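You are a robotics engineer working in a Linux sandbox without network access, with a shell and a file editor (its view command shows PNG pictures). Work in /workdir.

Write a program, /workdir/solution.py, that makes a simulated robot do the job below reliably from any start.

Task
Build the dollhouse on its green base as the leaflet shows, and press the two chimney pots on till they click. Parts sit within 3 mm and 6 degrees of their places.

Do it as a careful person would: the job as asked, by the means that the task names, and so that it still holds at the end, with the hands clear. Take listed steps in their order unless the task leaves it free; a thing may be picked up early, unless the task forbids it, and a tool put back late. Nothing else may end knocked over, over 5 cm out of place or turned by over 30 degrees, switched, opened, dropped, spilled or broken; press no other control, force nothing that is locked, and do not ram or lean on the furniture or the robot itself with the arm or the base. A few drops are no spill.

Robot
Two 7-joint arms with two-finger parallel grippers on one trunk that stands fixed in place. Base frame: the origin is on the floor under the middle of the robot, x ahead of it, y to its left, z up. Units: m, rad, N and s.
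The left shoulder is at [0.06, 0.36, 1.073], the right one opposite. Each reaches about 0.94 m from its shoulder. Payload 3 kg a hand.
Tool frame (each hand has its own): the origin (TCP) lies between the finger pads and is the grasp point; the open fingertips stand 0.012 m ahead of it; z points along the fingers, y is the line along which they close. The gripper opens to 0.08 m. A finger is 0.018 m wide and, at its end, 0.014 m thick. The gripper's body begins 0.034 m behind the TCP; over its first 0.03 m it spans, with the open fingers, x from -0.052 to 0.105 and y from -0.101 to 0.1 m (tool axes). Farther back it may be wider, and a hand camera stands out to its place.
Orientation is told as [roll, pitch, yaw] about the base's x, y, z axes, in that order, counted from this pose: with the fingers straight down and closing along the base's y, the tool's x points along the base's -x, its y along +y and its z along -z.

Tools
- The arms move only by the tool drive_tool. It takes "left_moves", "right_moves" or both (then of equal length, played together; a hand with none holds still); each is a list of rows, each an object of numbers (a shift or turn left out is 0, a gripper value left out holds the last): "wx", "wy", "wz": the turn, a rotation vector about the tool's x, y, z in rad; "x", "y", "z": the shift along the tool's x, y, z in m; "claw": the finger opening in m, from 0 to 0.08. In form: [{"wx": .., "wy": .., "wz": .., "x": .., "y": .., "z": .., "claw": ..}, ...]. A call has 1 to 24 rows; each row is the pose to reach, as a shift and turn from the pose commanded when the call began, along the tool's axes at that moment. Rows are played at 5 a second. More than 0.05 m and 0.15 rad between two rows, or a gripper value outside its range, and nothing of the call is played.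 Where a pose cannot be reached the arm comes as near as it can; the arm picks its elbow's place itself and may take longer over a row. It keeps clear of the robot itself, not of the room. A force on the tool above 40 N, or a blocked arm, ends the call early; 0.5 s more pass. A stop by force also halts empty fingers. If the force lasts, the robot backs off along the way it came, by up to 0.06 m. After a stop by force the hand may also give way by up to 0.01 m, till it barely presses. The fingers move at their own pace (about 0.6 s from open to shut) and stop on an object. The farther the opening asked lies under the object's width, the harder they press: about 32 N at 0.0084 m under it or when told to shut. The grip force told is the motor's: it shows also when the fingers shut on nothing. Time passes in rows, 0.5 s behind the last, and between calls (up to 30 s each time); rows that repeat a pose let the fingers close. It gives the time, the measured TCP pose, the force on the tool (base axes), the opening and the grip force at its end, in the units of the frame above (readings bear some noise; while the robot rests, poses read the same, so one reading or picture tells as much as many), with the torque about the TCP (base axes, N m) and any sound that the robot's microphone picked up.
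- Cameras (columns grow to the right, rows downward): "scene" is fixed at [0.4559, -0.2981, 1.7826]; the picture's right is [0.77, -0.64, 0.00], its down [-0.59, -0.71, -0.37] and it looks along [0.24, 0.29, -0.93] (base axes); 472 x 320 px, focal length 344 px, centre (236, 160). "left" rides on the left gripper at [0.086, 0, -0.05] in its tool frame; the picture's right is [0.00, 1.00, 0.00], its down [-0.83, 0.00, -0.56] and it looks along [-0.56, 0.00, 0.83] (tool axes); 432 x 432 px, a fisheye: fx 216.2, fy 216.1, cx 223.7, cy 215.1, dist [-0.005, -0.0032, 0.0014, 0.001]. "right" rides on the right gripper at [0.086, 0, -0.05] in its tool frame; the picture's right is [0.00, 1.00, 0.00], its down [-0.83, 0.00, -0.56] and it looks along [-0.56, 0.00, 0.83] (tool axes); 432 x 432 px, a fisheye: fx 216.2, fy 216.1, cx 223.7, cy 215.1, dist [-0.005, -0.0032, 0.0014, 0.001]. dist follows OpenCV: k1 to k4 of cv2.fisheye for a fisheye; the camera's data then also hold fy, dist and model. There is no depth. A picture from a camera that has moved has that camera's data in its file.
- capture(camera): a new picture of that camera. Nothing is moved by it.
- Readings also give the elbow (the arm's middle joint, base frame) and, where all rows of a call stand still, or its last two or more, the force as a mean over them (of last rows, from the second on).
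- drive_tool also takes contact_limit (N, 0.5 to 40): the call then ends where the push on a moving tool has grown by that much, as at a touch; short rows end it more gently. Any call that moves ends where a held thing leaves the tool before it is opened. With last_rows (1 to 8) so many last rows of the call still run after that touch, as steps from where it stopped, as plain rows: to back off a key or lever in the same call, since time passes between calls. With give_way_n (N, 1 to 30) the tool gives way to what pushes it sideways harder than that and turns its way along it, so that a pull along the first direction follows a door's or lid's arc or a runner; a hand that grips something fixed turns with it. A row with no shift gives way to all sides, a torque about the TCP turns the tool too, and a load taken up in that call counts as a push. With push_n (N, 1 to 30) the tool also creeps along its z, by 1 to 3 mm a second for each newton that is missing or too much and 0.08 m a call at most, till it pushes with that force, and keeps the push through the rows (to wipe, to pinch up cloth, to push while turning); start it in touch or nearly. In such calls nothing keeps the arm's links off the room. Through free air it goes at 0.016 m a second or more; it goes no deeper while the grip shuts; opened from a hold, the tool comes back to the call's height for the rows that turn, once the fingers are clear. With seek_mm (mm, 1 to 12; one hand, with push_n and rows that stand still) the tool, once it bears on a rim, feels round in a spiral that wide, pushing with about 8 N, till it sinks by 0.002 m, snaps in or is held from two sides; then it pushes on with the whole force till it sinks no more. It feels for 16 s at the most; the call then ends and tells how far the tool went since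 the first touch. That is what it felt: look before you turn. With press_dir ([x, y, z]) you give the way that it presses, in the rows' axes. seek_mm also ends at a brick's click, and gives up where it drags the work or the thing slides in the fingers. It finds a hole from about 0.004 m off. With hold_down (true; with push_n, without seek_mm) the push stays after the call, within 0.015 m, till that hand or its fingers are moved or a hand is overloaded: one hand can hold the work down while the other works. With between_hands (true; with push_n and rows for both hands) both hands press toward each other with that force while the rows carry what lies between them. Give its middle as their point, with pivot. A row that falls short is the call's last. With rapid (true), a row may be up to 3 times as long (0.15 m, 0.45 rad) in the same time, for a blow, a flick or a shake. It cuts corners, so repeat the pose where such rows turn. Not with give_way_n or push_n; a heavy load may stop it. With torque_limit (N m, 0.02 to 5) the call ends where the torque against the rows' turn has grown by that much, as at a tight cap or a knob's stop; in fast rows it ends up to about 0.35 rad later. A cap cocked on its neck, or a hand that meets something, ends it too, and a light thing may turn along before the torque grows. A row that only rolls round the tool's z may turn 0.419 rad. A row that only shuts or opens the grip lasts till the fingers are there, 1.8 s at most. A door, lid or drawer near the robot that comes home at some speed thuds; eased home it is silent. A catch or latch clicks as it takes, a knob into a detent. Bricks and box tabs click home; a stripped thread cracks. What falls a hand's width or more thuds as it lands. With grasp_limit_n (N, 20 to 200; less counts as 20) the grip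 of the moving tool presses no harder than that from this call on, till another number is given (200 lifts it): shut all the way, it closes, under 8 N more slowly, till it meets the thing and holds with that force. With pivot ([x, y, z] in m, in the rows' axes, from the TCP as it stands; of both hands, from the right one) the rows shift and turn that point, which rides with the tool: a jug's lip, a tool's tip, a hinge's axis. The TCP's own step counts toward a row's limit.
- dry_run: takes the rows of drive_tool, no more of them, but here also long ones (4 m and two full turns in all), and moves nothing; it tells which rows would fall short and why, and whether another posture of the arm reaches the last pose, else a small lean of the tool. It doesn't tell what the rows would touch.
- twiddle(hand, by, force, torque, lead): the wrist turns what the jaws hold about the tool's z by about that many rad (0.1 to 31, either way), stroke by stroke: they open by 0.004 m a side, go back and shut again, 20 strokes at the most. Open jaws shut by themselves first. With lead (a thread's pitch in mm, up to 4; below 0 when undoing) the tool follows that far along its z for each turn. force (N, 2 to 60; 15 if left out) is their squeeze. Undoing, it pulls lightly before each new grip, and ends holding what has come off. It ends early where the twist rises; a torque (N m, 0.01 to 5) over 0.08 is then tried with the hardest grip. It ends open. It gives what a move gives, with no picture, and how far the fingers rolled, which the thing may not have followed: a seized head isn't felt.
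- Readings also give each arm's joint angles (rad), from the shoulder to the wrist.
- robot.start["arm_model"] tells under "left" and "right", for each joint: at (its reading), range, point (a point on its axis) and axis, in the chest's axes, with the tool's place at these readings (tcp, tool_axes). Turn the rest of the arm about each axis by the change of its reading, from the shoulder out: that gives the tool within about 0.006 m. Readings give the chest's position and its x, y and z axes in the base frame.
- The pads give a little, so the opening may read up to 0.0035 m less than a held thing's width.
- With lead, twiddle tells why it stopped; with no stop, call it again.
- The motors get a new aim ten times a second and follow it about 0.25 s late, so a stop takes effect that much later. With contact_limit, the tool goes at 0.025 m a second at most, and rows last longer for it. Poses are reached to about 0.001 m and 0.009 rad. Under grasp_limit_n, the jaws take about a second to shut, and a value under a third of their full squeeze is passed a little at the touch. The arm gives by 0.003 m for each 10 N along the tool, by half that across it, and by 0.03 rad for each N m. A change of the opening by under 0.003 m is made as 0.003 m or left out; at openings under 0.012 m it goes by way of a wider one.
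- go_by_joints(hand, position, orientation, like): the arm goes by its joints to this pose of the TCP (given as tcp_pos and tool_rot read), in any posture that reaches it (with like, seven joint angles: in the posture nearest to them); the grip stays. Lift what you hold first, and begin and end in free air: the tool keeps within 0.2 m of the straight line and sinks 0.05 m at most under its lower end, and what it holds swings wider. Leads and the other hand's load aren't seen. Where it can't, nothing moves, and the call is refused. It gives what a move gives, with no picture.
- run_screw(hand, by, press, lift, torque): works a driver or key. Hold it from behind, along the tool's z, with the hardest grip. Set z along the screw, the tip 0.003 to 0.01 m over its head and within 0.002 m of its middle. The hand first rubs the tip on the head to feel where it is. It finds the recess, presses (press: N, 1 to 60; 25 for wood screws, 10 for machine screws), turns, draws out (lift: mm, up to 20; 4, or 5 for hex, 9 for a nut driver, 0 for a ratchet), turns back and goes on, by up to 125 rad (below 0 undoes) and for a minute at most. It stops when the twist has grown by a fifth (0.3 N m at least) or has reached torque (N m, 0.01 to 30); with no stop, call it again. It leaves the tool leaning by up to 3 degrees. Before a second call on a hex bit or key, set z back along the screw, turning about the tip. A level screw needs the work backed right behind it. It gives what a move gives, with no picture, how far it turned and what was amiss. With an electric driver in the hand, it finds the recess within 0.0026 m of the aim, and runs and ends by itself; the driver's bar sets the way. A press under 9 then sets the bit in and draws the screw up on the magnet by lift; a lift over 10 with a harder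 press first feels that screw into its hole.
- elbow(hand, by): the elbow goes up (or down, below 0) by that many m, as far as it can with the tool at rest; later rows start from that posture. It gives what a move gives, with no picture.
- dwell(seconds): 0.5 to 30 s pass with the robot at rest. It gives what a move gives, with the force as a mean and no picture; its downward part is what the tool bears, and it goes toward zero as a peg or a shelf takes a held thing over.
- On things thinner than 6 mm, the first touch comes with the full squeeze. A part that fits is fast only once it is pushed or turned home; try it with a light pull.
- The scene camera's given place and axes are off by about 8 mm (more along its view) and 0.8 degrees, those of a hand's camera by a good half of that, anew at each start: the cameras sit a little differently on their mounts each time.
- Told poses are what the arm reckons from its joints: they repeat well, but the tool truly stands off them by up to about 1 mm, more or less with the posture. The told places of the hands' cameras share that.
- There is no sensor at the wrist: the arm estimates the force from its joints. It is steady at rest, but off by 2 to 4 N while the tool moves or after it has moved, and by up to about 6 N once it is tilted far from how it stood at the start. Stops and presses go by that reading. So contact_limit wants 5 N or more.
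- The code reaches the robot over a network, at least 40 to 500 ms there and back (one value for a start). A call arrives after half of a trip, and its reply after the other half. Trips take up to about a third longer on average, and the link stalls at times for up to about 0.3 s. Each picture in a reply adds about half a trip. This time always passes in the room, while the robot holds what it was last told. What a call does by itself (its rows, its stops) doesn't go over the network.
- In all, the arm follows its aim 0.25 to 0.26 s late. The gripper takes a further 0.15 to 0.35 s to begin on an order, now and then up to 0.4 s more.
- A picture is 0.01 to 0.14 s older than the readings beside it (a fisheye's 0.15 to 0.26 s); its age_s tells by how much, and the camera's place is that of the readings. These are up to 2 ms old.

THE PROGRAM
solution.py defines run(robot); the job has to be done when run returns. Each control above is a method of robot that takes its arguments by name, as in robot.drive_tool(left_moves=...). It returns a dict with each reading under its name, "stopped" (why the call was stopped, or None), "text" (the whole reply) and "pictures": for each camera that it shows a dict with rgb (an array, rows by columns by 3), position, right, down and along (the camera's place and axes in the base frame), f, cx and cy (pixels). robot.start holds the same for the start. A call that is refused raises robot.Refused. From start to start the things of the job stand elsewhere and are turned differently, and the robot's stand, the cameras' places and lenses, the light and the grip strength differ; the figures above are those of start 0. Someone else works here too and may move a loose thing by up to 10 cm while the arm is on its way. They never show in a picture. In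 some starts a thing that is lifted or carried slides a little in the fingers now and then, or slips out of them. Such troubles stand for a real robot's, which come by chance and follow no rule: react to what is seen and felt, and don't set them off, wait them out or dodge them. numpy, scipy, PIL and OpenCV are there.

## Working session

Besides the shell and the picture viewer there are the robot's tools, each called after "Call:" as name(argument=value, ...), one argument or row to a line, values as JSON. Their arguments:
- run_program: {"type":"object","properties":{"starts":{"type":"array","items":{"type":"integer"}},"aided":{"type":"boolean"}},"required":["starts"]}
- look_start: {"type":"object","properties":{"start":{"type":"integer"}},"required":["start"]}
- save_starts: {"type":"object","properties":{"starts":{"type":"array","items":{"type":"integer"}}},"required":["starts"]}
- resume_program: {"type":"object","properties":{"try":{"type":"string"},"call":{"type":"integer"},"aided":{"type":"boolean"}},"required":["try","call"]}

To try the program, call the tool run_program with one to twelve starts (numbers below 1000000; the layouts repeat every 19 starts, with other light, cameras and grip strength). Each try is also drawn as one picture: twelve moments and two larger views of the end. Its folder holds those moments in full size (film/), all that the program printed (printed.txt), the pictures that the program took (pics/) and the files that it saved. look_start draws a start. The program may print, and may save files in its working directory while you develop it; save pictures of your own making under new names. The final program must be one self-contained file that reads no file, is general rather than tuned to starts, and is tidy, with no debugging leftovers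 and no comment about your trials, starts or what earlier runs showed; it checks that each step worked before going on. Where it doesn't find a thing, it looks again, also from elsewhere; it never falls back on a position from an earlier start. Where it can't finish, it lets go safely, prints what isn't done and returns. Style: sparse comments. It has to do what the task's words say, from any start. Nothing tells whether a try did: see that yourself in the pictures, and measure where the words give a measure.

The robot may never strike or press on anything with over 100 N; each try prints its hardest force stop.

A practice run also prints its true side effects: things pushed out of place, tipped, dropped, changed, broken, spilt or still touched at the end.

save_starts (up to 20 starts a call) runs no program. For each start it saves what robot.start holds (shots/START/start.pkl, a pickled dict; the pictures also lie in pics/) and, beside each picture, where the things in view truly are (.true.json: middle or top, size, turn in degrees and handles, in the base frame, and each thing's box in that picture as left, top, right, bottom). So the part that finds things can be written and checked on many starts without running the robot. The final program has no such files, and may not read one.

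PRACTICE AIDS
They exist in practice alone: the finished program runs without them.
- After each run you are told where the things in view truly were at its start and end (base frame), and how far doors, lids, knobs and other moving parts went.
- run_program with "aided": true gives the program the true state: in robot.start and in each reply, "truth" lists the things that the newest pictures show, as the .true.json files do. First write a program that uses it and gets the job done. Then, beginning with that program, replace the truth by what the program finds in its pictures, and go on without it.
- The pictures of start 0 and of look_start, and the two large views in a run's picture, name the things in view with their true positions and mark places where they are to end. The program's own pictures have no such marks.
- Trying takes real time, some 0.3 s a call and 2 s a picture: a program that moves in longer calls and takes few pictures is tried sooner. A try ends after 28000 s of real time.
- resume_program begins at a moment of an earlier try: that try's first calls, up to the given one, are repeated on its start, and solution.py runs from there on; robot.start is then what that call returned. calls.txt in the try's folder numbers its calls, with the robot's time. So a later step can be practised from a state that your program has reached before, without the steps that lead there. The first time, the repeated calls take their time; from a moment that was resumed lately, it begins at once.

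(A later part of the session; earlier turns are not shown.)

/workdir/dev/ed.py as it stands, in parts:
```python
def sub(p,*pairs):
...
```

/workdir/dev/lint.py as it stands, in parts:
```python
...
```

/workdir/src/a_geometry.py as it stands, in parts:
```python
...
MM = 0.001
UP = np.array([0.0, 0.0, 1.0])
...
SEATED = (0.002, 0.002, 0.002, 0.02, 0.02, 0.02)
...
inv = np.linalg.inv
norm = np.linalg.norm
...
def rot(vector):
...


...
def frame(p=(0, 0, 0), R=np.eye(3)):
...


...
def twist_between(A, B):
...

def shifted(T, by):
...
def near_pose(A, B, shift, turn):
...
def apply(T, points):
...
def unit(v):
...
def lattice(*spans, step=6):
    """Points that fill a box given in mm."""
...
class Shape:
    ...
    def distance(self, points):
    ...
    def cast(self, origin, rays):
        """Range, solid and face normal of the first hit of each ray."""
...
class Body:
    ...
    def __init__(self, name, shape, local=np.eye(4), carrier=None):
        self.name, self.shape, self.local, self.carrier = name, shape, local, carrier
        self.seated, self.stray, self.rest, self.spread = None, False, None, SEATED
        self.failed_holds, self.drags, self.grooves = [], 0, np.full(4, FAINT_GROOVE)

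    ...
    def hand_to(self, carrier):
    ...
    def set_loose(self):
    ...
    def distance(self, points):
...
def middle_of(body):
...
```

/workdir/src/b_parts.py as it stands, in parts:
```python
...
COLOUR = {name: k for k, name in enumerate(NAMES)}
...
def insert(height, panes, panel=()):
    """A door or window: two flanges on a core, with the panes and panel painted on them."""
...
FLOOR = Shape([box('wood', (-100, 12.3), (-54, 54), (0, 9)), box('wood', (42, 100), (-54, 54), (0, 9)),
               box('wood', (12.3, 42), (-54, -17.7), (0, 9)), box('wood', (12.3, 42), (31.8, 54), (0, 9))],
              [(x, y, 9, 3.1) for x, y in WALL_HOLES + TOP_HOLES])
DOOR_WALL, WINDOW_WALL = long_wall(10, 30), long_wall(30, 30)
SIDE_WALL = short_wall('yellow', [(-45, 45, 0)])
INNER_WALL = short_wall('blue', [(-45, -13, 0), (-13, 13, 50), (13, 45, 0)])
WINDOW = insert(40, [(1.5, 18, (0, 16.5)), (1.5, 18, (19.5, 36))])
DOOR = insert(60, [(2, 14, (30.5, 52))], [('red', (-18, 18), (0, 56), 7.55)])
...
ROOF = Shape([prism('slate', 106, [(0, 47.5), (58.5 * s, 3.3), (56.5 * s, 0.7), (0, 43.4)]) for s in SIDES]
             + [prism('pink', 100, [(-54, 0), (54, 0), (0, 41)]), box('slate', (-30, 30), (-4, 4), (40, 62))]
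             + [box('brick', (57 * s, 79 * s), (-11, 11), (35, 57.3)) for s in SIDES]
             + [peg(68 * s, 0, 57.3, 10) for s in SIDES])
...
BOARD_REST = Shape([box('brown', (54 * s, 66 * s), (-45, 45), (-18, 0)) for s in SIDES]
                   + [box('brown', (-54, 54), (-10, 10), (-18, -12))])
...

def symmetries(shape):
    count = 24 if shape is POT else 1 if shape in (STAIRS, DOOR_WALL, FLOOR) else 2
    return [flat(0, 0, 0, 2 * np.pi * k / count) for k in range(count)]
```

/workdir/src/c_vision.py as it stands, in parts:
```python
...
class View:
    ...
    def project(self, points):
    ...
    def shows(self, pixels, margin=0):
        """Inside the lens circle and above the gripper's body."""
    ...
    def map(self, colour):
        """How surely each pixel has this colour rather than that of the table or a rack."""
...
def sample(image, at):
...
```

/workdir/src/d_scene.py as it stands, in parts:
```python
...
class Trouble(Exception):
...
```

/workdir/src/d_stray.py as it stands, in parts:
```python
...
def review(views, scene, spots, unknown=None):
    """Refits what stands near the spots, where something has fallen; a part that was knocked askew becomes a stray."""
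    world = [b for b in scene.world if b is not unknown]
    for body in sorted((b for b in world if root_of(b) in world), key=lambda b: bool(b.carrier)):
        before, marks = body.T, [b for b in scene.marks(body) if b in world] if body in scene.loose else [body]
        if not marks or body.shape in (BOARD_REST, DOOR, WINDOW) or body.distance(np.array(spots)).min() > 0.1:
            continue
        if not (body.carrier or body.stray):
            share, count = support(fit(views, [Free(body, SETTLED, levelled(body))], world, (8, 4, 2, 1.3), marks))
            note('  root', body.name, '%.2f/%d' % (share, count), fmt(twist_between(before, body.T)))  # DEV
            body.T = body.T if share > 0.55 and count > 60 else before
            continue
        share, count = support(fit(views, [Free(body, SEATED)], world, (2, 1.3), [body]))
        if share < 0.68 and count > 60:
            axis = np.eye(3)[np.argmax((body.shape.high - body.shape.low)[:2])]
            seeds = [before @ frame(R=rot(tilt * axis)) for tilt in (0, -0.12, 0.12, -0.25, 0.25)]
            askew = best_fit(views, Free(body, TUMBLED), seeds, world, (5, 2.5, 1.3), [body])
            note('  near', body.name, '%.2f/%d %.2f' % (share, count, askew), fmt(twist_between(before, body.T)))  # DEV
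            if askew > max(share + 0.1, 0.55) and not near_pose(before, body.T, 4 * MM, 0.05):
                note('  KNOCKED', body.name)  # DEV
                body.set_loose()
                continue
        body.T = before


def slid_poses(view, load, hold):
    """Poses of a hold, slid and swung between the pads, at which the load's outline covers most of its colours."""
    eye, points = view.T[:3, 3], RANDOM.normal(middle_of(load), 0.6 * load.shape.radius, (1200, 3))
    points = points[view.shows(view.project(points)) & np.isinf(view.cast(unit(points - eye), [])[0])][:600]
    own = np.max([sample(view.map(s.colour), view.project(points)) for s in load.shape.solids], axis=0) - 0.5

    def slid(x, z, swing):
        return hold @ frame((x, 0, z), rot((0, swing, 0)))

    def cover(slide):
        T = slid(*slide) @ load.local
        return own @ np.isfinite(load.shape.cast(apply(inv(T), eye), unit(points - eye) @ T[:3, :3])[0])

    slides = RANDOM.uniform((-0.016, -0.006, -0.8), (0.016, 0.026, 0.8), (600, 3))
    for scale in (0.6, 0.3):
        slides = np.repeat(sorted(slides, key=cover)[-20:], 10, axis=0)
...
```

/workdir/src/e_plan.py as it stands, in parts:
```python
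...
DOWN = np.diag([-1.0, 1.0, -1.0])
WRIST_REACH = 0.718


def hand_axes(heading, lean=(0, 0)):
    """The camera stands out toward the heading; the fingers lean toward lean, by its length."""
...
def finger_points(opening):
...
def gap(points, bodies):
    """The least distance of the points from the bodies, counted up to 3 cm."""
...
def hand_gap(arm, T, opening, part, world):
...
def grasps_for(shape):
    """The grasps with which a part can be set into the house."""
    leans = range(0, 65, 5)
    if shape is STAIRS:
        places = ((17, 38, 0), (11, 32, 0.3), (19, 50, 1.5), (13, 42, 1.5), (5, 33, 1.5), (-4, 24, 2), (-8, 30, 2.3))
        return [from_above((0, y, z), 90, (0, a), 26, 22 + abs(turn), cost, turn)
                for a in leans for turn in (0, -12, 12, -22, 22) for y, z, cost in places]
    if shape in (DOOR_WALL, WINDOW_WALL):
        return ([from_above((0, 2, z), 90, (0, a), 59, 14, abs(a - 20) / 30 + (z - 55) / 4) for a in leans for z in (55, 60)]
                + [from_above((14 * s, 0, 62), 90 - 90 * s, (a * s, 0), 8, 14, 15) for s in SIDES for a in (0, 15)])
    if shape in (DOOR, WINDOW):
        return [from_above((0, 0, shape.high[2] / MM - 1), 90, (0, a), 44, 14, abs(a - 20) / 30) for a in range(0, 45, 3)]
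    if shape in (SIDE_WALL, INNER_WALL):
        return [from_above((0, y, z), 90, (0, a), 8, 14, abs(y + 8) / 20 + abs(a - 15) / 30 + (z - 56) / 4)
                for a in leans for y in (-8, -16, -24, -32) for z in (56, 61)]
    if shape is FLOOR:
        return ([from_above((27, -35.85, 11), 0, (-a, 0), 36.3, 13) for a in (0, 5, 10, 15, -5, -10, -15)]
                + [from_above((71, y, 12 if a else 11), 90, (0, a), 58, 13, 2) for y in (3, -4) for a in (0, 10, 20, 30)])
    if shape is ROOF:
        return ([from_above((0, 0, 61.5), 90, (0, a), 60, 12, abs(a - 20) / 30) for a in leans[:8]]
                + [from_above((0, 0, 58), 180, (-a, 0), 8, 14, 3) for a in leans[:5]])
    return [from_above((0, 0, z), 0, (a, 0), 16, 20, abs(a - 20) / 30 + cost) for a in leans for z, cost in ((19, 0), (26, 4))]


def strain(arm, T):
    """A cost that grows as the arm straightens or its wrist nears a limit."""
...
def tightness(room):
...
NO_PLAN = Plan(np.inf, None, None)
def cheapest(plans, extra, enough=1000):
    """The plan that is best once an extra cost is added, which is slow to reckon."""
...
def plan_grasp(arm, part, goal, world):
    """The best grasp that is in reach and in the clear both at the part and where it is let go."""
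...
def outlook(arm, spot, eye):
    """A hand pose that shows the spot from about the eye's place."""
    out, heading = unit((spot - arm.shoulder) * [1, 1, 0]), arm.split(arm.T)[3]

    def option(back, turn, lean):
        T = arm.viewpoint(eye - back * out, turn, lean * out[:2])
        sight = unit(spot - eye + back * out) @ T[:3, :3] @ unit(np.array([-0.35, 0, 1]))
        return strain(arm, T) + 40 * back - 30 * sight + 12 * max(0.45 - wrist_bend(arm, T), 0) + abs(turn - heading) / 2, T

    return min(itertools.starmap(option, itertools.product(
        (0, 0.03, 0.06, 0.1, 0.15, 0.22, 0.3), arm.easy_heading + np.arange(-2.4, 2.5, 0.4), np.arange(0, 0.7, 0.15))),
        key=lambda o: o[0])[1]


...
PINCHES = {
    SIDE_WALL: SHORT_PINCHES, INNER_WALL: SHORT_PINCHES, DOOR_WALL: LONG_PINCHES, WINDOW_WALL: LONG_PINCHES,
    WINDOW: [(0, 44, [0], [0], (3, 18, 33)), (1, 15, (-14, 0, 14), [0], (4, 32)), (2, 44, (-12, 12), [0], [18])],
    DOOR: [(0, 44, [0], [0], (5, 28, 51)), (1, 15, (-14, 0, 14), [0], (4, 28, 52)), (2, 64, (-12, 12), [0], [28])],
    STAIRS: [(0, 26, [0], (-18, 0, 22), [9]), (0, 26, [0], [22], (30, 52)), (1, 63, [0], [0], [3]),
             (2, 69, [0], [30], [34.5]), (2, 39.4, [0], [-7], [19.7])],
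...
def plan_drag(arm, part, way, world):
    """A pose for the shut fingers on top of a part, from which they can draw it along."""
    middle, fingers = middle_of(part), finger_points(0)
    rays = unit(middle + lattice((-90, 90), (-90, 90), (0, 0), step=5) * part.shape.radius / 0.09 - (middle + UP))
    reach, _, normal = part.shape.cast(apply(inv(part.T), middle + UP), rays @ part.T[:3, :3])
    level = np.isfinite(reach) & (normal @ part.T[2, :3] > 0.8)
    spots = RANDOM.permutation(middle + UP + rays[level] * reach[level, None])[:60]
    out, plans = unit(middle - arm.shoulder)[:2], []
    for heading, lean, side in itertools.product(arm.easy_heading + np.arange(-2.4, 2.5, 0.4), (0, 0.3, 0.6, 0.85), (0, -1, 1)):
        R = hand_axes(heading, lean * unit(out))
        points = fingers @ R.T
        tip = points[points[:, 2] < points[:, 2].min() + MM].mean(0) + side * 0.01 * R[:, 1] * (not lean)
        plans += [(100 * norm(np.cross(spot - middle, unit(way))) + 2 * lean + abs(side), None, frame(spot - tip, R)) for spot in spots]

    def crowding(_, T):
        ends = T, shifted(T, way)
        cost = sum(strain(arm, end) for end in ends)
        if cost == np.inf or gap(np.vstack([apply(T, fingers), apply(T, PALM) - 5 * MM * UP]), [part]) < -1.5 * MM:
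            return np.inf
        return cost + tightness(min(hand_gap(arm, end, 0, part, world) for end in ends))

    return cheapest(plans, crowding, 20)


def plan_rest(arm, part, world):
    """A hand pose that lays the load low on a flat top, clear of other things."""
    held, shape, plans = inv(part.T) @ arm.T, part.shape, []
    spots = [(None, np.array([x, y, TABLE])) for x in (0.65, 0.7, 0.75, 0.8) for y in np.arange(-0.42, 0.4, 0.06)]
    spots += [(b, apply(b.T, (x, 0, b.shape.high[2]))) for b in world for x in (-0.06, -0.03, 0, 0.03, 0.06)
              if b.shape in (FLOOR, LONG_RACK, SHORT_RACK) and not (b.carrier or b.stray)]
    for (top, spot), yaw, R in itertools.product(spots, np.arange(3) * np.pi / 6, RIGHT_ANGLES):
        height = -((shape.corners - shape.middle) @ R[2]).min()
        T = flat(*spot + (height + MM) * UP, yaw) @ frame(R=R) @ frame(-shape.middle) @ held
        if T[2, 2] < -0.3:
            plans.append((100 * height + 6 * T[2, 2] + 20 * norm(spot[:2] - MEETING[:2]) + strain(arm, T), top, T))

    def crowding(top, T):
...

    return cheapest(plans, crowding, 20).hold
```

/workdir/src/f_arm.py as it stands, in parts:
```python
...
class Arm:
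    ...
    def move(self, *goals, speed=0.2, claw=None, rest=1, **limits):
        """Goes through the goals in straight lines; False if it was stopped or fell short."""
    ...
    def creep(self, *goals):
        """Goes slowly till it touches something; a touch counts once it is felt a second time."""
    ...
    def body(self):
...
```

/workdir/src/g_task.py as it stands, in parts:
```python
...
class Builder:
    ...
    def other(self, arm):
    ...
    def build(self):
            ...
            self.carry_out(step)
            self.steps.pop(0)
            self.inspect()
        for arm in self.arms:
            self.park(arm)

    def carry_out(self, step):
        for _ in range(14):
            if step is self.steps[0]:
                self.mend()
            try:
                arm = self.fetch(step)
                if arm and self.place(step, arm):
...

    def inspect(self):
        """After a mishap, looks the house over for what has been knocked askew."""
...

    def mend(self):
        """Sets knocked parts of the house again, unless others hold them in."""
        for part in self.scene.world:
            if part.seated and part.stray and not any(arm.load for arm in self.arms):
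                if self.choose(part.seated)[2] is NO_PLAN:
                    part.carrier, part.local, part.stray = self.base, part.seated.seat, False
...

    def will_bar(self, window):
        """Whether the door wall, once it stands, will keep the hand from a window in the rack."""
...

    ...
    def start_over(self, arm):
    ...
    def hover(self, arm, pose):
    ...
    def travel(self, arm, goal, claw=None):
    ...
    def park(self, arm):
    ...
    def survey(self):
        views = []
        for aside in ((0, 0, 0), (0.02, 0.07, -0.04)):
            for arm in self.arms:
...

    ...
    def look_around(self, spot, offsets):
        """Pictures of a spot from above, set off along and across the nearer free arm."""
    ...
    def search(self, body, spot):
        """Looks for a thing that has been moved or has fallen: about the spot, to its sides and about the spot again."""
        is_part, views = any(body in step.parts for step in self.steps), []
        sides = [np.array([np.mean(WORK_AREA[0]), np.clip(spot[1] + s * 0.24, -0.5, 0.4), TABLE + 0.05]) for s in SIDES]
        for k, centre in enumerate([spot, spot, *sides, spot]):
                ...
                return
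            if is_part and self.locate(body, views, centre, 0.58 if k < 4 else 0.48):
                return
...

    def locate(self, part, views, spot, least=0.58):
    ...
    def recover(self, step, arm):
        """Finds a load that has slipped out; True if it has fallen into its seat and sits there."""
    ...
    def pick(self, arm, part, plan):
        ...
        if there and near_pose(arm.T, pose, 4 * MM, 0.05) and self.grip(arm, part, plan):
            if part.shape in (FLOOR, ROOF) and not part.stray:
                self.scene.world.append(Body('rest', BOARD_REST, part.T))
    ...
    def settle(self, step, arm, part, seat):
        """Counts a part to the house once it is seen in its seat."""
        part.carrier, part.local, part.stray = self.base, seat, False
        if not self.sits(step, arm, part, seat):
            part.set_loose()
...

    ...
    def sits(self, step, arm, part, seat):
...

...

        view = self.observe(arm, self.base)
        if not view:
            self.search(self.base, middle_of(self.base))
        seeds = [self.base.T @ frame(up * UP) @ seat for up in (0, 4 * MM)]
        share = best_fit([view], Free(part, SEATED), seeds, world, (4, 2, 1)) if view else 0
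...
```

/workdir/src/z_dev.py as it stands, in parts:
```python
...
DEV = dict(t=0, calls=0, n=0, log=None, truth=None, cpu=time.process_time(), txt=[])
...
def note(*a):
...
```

```bash
cd /workdir/dev; python - <<'EOF'
from ed import *
sub('a_geometry.py',"""        self.seated, self.stray, self.rest, self.spread = None, False, None, SEATED
""","""        self.seated, self.stray, self.lean, self.rest, self.spread = None, False, 0, None, SEATED
""")
sub('b_parts.py',"""WINDOW = insert(""","""BACK_WALLS, WALLS = (DOOR_WALL, WINDOW_WALL), (DOOR_WALL, WINDOW_WALL, SIDE_WALL, INNER_WALL)
WINDOW = insert(""","""def symmetries(shape):""","""def long_axis(shape):
    return np.eye(3)[np.argmax((shape.high - shape.low)[:2])]


def symmetries(shape):""")
sub('d_stray.py','''    """Refits what stands near the spots, where something has fallen; a part that was knocked askew becomes a stray."""
''','''    """Refits what stands near the spots. A knocked part becomes a stray, unless it is a wall that leans in its holes."""
''',"""            axis = np.eye(3)[np.argmax((body.shape.high - body.shape.low)[:2])]
            seeds = [before @ frame(R=rot(tilt * axis)) for tilt in (0, -0.12, 0.12, -0.25, 0.25)]
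""","""            axis = long_axis(body.shape)
            seeds = [before @ frame(R=rot(tilt * axis)) for tilt in (0, -0.12, 0.12, -0.25, 0.25)]
""","""                note('  KNOCKED', body.name)  # DEV
                body.set_loose()
                continue
        body.T = before
""","""                note('  KNOCKED', body.name)  # DEV
                tilt, in_holes = twist_between(before, body.T)[3:] @ axis, near_pose(before, body.T, 3 * MM, 0.25)
                body.lean = np.sign(tilt) * (body.shape in WALLS and bool(body.seated) and in_holes and abs(tilt) > 0.06)
                if not body.lean:
                    body.set_loose()
                    continue
        body.T = before


def check_back_walls(view, world):
    \"\"\"Notes a back wall whose top shows where it would be if the wall leaned outward; that shows under a floor too.\"\"\"
    line = lattice((-90, 90), (1.5, 1.5), (69.9, 69.9), step=3)
    for wall in (b for b in world if b.shape in BACK_WALLS and b.seated and not b.stray):
        points = apply(wall.T @ frame(R=rot((-0.15, 0, 0))), line[wall.shape.distance(line) < 0])
        pixels, sights = view.project(points), points - view.T[:3, 3]
        reach, _, _, colour, _ = view.cast(unit(sights), world)
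        telling = view.shows(pixels, 5) & (reach > norm(sights, axis=1)) & (colour != COLOUR['pink'])
        if sample(view.map('pink'), pixels)[telling].sum() > 0.45 * (telling.sum() + 5):
            wall.lean = -1
            note('  LEANS', wall.name, '%.2f/%d' % (sample(view.map('pink'), pixels)[telling].mean(), telling.sum()))  # DEV
""")
sub('e_plan.py',"    if shape in (DOOR_WALL, WINDOW_WALL):","    if shape in BACK_WALLS:",
'''def plan_rest(arm, part, world):
    """A hand pose that lays the load low on a flat top, clear of other things."""
    held, shape, plans = inv(part.T) @ arm.T, part.shape, []
''','''def plan_nudge(arm, wall, out, world):
    """A pose in which the shut fingers all but touch the upright wall's top, on the side that out points to."""
    fingers, ahead, plans = finger_points(0), unit((middle_of(wall) - arm.shoulder)[:2]), []
    near = [b for b in world if b.distance(middle_of(wall)[None]) < 0.05]
    for heading, lean, along in itertools.product(arm.easy_heading + HEADINGS, (0, 0.3, 0.6), (-0.85, -0.16, 0.16, 0.85)):
        R = hand_axes(heading, lean * ahead)
        spot = apply(wall.T, along * long_axis(wall.shape) * wall.shape.high + 0.058 * UP)
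        T = frame(spot - min(fingers @ R.T, key=lambda point: point[2]), R)
        plans.append((2 * lean + abs(along) + strain(arm, shifted(T, 0.03 * out)), None, T))

    def touching(T):
        return next((shifted(T, d * out) for d in np.arange(0, 0.04, MM) if gap(apply(T, fingers) + d * out, near) > MM), T)

    def crowding(_, T):
        return tightness(min(hand_gap(arm, shifted(touching(T), by * out), 0, None, world) for by in (0.008, 0.02)))

    plan = cheapest(plans, crowding, 20)
    return plan if plan is NO_PLAN else plan._replace(hold=touching(plan.hold))


def plan_rest(arm, part, world):
    """A hand pose that lays the load low on a flat top or a board on a rest, clear of other things."""
    held, shape = inv(part.T) @ arm.T, part.shape
    plans = [(strain(arm, b.T @ held) - 12, b, b.T @ held) for b in world
             if b.shape is BOARD_REST and shape in (FLOOR, ROOF) and held[2, 2] < -0.5]
""" if 0 else None
'''.replace('""" if 0 else None\n',''),
"(0, 0.03, 0.06, 0.1, 0.15, 0.22, 0.3), arm.easy_heading + np.arange(-2.4, 2.5, 0.4), np.arange","(0, 0.03, 0.06, 0.1, 0.15, 0.22, 0.3), arm.easy_heading + HEADINGS, np.arange",
"product(arm.easy_heading + np.arange(-2.4, 2.5, 0.4), (0, 0.3, 0.6, 0.85)","product(arm.easy_heading + HEADINGS, (0, 0.3, 0.6, 0.85)",
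"WRIST_REACH = 0.718\n","WRIST_REACH = 0.718\nHEADINGS = np.arange(-2.4, 2.5, 0.4)\n")
sub('g_task.py',"""            self.steps.pop(0)
            self.inspect()
        for arm in self.arms:
            self.park(arm)
""","""            self.steps.pop(0)
            if step.parts[0].shape is FLOOR:
                self.look_behind(step.seat)
            self.inspect()
        self.mend()
        for arm in self.arms:
            self.park(arm)
        for wall in self.scene.world:
            if wall.lean:
                raise Trouble(f'the {wall.name} leans')
""","            if step is self.steps[0]:","            if step in self.steps[:1]:",
'''    def mend(self):
        """Sets knocked parts of the house again, unless others hold them in."""
        for part in self.scene.world:
            if part.seated and part.stray and not any(arm.load for arm in self.arms):
''','''    def look_behind(self, seat):
        spot = apply(self.base.T @ seat, (0, 0.046, 0))
        check_back_walls(*self.look_around(spot, [(-0.01, 0)]), self.scene.world)

    def mend(self):
        """Straightens walls that lean, and sets knocked parts of the house again unless others hold them in."""
        for part in self.scene.riders + self.scene.loose:
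            if any(arm.load for arm in self.arms):
                return
            if part.lean and part.drags < 4:
                self.straighten(part)
            if part.seated and part.stray:
''','''    def will_bar(self''','''    def straighten(self, wall):
        """Takes off the floor and roof that lie on a leaning wall, nudges it upright and sets them again."""
        above = [b for b in self.scene.world if b.seated and b.seated.seat[2, 3] > wall.local[2, 3] + 0.06]
        if any(b.shape in WALLS for b in above):
            return
        lids = sorted((b for b in above if b.shape in (FLOOR, ROOF)), key=lambda b: b.shape is FLOOR)
        for lid in lids:
            self.take_off(lid)
        for _ in range(2):
            if wall.lean:
                self.nudge(wall)
        for lid in lids[::-1]:
            self.carry_out(lid.seated)

    def take_off(self, lid):
        for pot in self.scene.pots:
            if pot.seated and not pot.stray:
                pot.hand_to(self.scene.roof)
        for _ in range(5):
            if lid.carrier is not self.base:
                return
            plan = plan_grasp(self.right, lid, lid.T, self.scene.world)
            try:
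                if plan is not NO_PLAN and self.pick(self.right, lid, plan):
                    self.start_over(self.right)
            except Dropped:
                self.recover(lid.seated, self.right)
        raise Trouble(f'the {lid.name} cannot be taken off a leaning wall')

    def nudge(self, wall):
        out = wall.T[:3, :3] @ np.cross(wall.lean * long_axis(wall.shape), UP)
        arm, plan = min(((a, plan_nudge(a, wall, out, self.scene.world)) for a in self.arms), key=lambda o: o[1].cost)
        wall.drags += 1
        note('  NUDGE', wall.name, arm.side, out.round(1), 'cost %.1f' % plan.cost)  # DEV
        if plan is not NO_PLAN:
            start = shifted(plan.hold, 0.02 * out)
            self.park(self.other(arm))
            self.travel(arm, self.hover(arm, start), 0)
            arm.creep(start, plan.hold)
            arm.move(start, shifted(start, 0.04 * UP), speed=0.05)
            wall.lean, self.shaken = 0, True
            self.inspect()

    def will_bar(self''',
"        is_part, views = any(body in step.parts for step in self.steps), []\n","        views = []\n",
"            if is_part and self.locate(","            if body.shape in PINCHES and self.locate(",
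"            if part.shape in (FLOOR, ROOF) and not part.stray:","            if part.shape in (FLOOR, ROOF) and root is part and not part.stray:",
"""        if not view:
            self.search(self.base, middle_of(self.base))
        seeds""","""        if view:
            check_back_walls(view, world)
        else:
            self.search(self.base, middle_of(self.base))
        seeds""",
"part.carrier, part.local, part.stray = self.base, seat, False\n        if not self.sits","part.carrier, part.local, part.stray, part.lean = self.base, seat, False, 0\n        if not self.sits")
EOF
sed -n '/^def plan_rest/,$p' ../src/e_plan.py | head -16; cd ..; python build.py final; python dev/lint.py
```

```text
def plan_rest(arm, part, world):
    """A hand pose that lays the load low on a flat top or a board on a rest, clear of other things."""
    held, shape = inv(part.T) @ arm.T, part.shape
    plans = [(strain(arm, b.T @ held) - 12, b, b.T @ held) for b in world
             if b.shape is BOARD_REST and shape in (FLOOR, ROOF) and held[2, 2] < -0.5]
    spots = [(None, np.array([x, y, TABLE])) for x in (0.65, 0.7, 0.75, 0.8) for y in np.arange(-0.42, 0.4, 0.06)]
    spots += [(b, apply(b.T, (x, 0, b.shape.high[2]))) for b in world for x in (-0.06, -0.03, 0, 0.03, 0.06)
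              if b.shape in (FLOOR, LONG_RACK, SHORT_RACK) and not (b.carrier or b.stray)]
    for (top, spot), yaw, R in itertools.product(spots, np.arange(3) * np.pi / 6, RIGHT_ANGLES):
        height = -((shape.corners - shape.middle) @ R[2]).min()
        T = flat(*spot + (height + MM) * UP, yaw) @ frame(R=R) @ frame(-shape.middle) @ held
        if T[2, 2] < -0.3:
            plans.append((100 * height + 6 * T[2, 2] + 20 * norm(spot[:2] - MEETING[:2]) + strain(arm, T), top, T))

    def crowding(top, T):
        room = gap(apply(T @ inv(held), shape.points), [b for b in world if b not in (top, part)])
2150 lines
unused globals ['run']
unused methods []
unused attrs []
long lines 3 max 136
```

```bash
cd /workdir && wc -l src/*.py && ls runs | tail -20 && cat build.py
```

```text
   199 src/a_geometry.py
    89 src/b_parts.py
   279 src/c_vision.py
   126 src/d_scene.py
   227 src/d_stray.py
   451 src/e_plan.py
   126 src/f_arm.py
   707 src/g_task.py
    60 src/z_dev.py
  2264 total
029_start905
029_start906
029_start907
029_start908
029_start909
029_start910
029_start911
030_start1000
030_start1001
030_start1002
030_start1003
030_start1004
030_start1005
030_start1006
030_start1007
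030_start1008
030_start1009
030_start1010
030_start1011
031_start1006
import glob,sys,re
final='final' in sys.argv
out=''
for f in sorted(glob.glob('/workdir/src/*.py')):
    if final and 'z_dev' in f: continue
    out+=''.join(l for l in open(f) if not(final and l.rstrip().endswith('# DEV')))
for a in sys.argv[1:]:
    if a.endswith('.py'): out+=open(a).read()
    if a.endswith('.st'):
        sys.path.insert(0,'/workdir/dev'); from outset import *; import base64
        st=pickle.load(open(a,'rb')); st['outset']=outset_of(a.split('/rec/')[0]); out+='import base64; RESUME = base64.b64decode(%r)\n'%base64.b64encode(pickle.dumps(st))
open('/workdir/solution.py','w').write(out); compile(out,'s','exec'); print(len(out.splitlines()),'lines')
```

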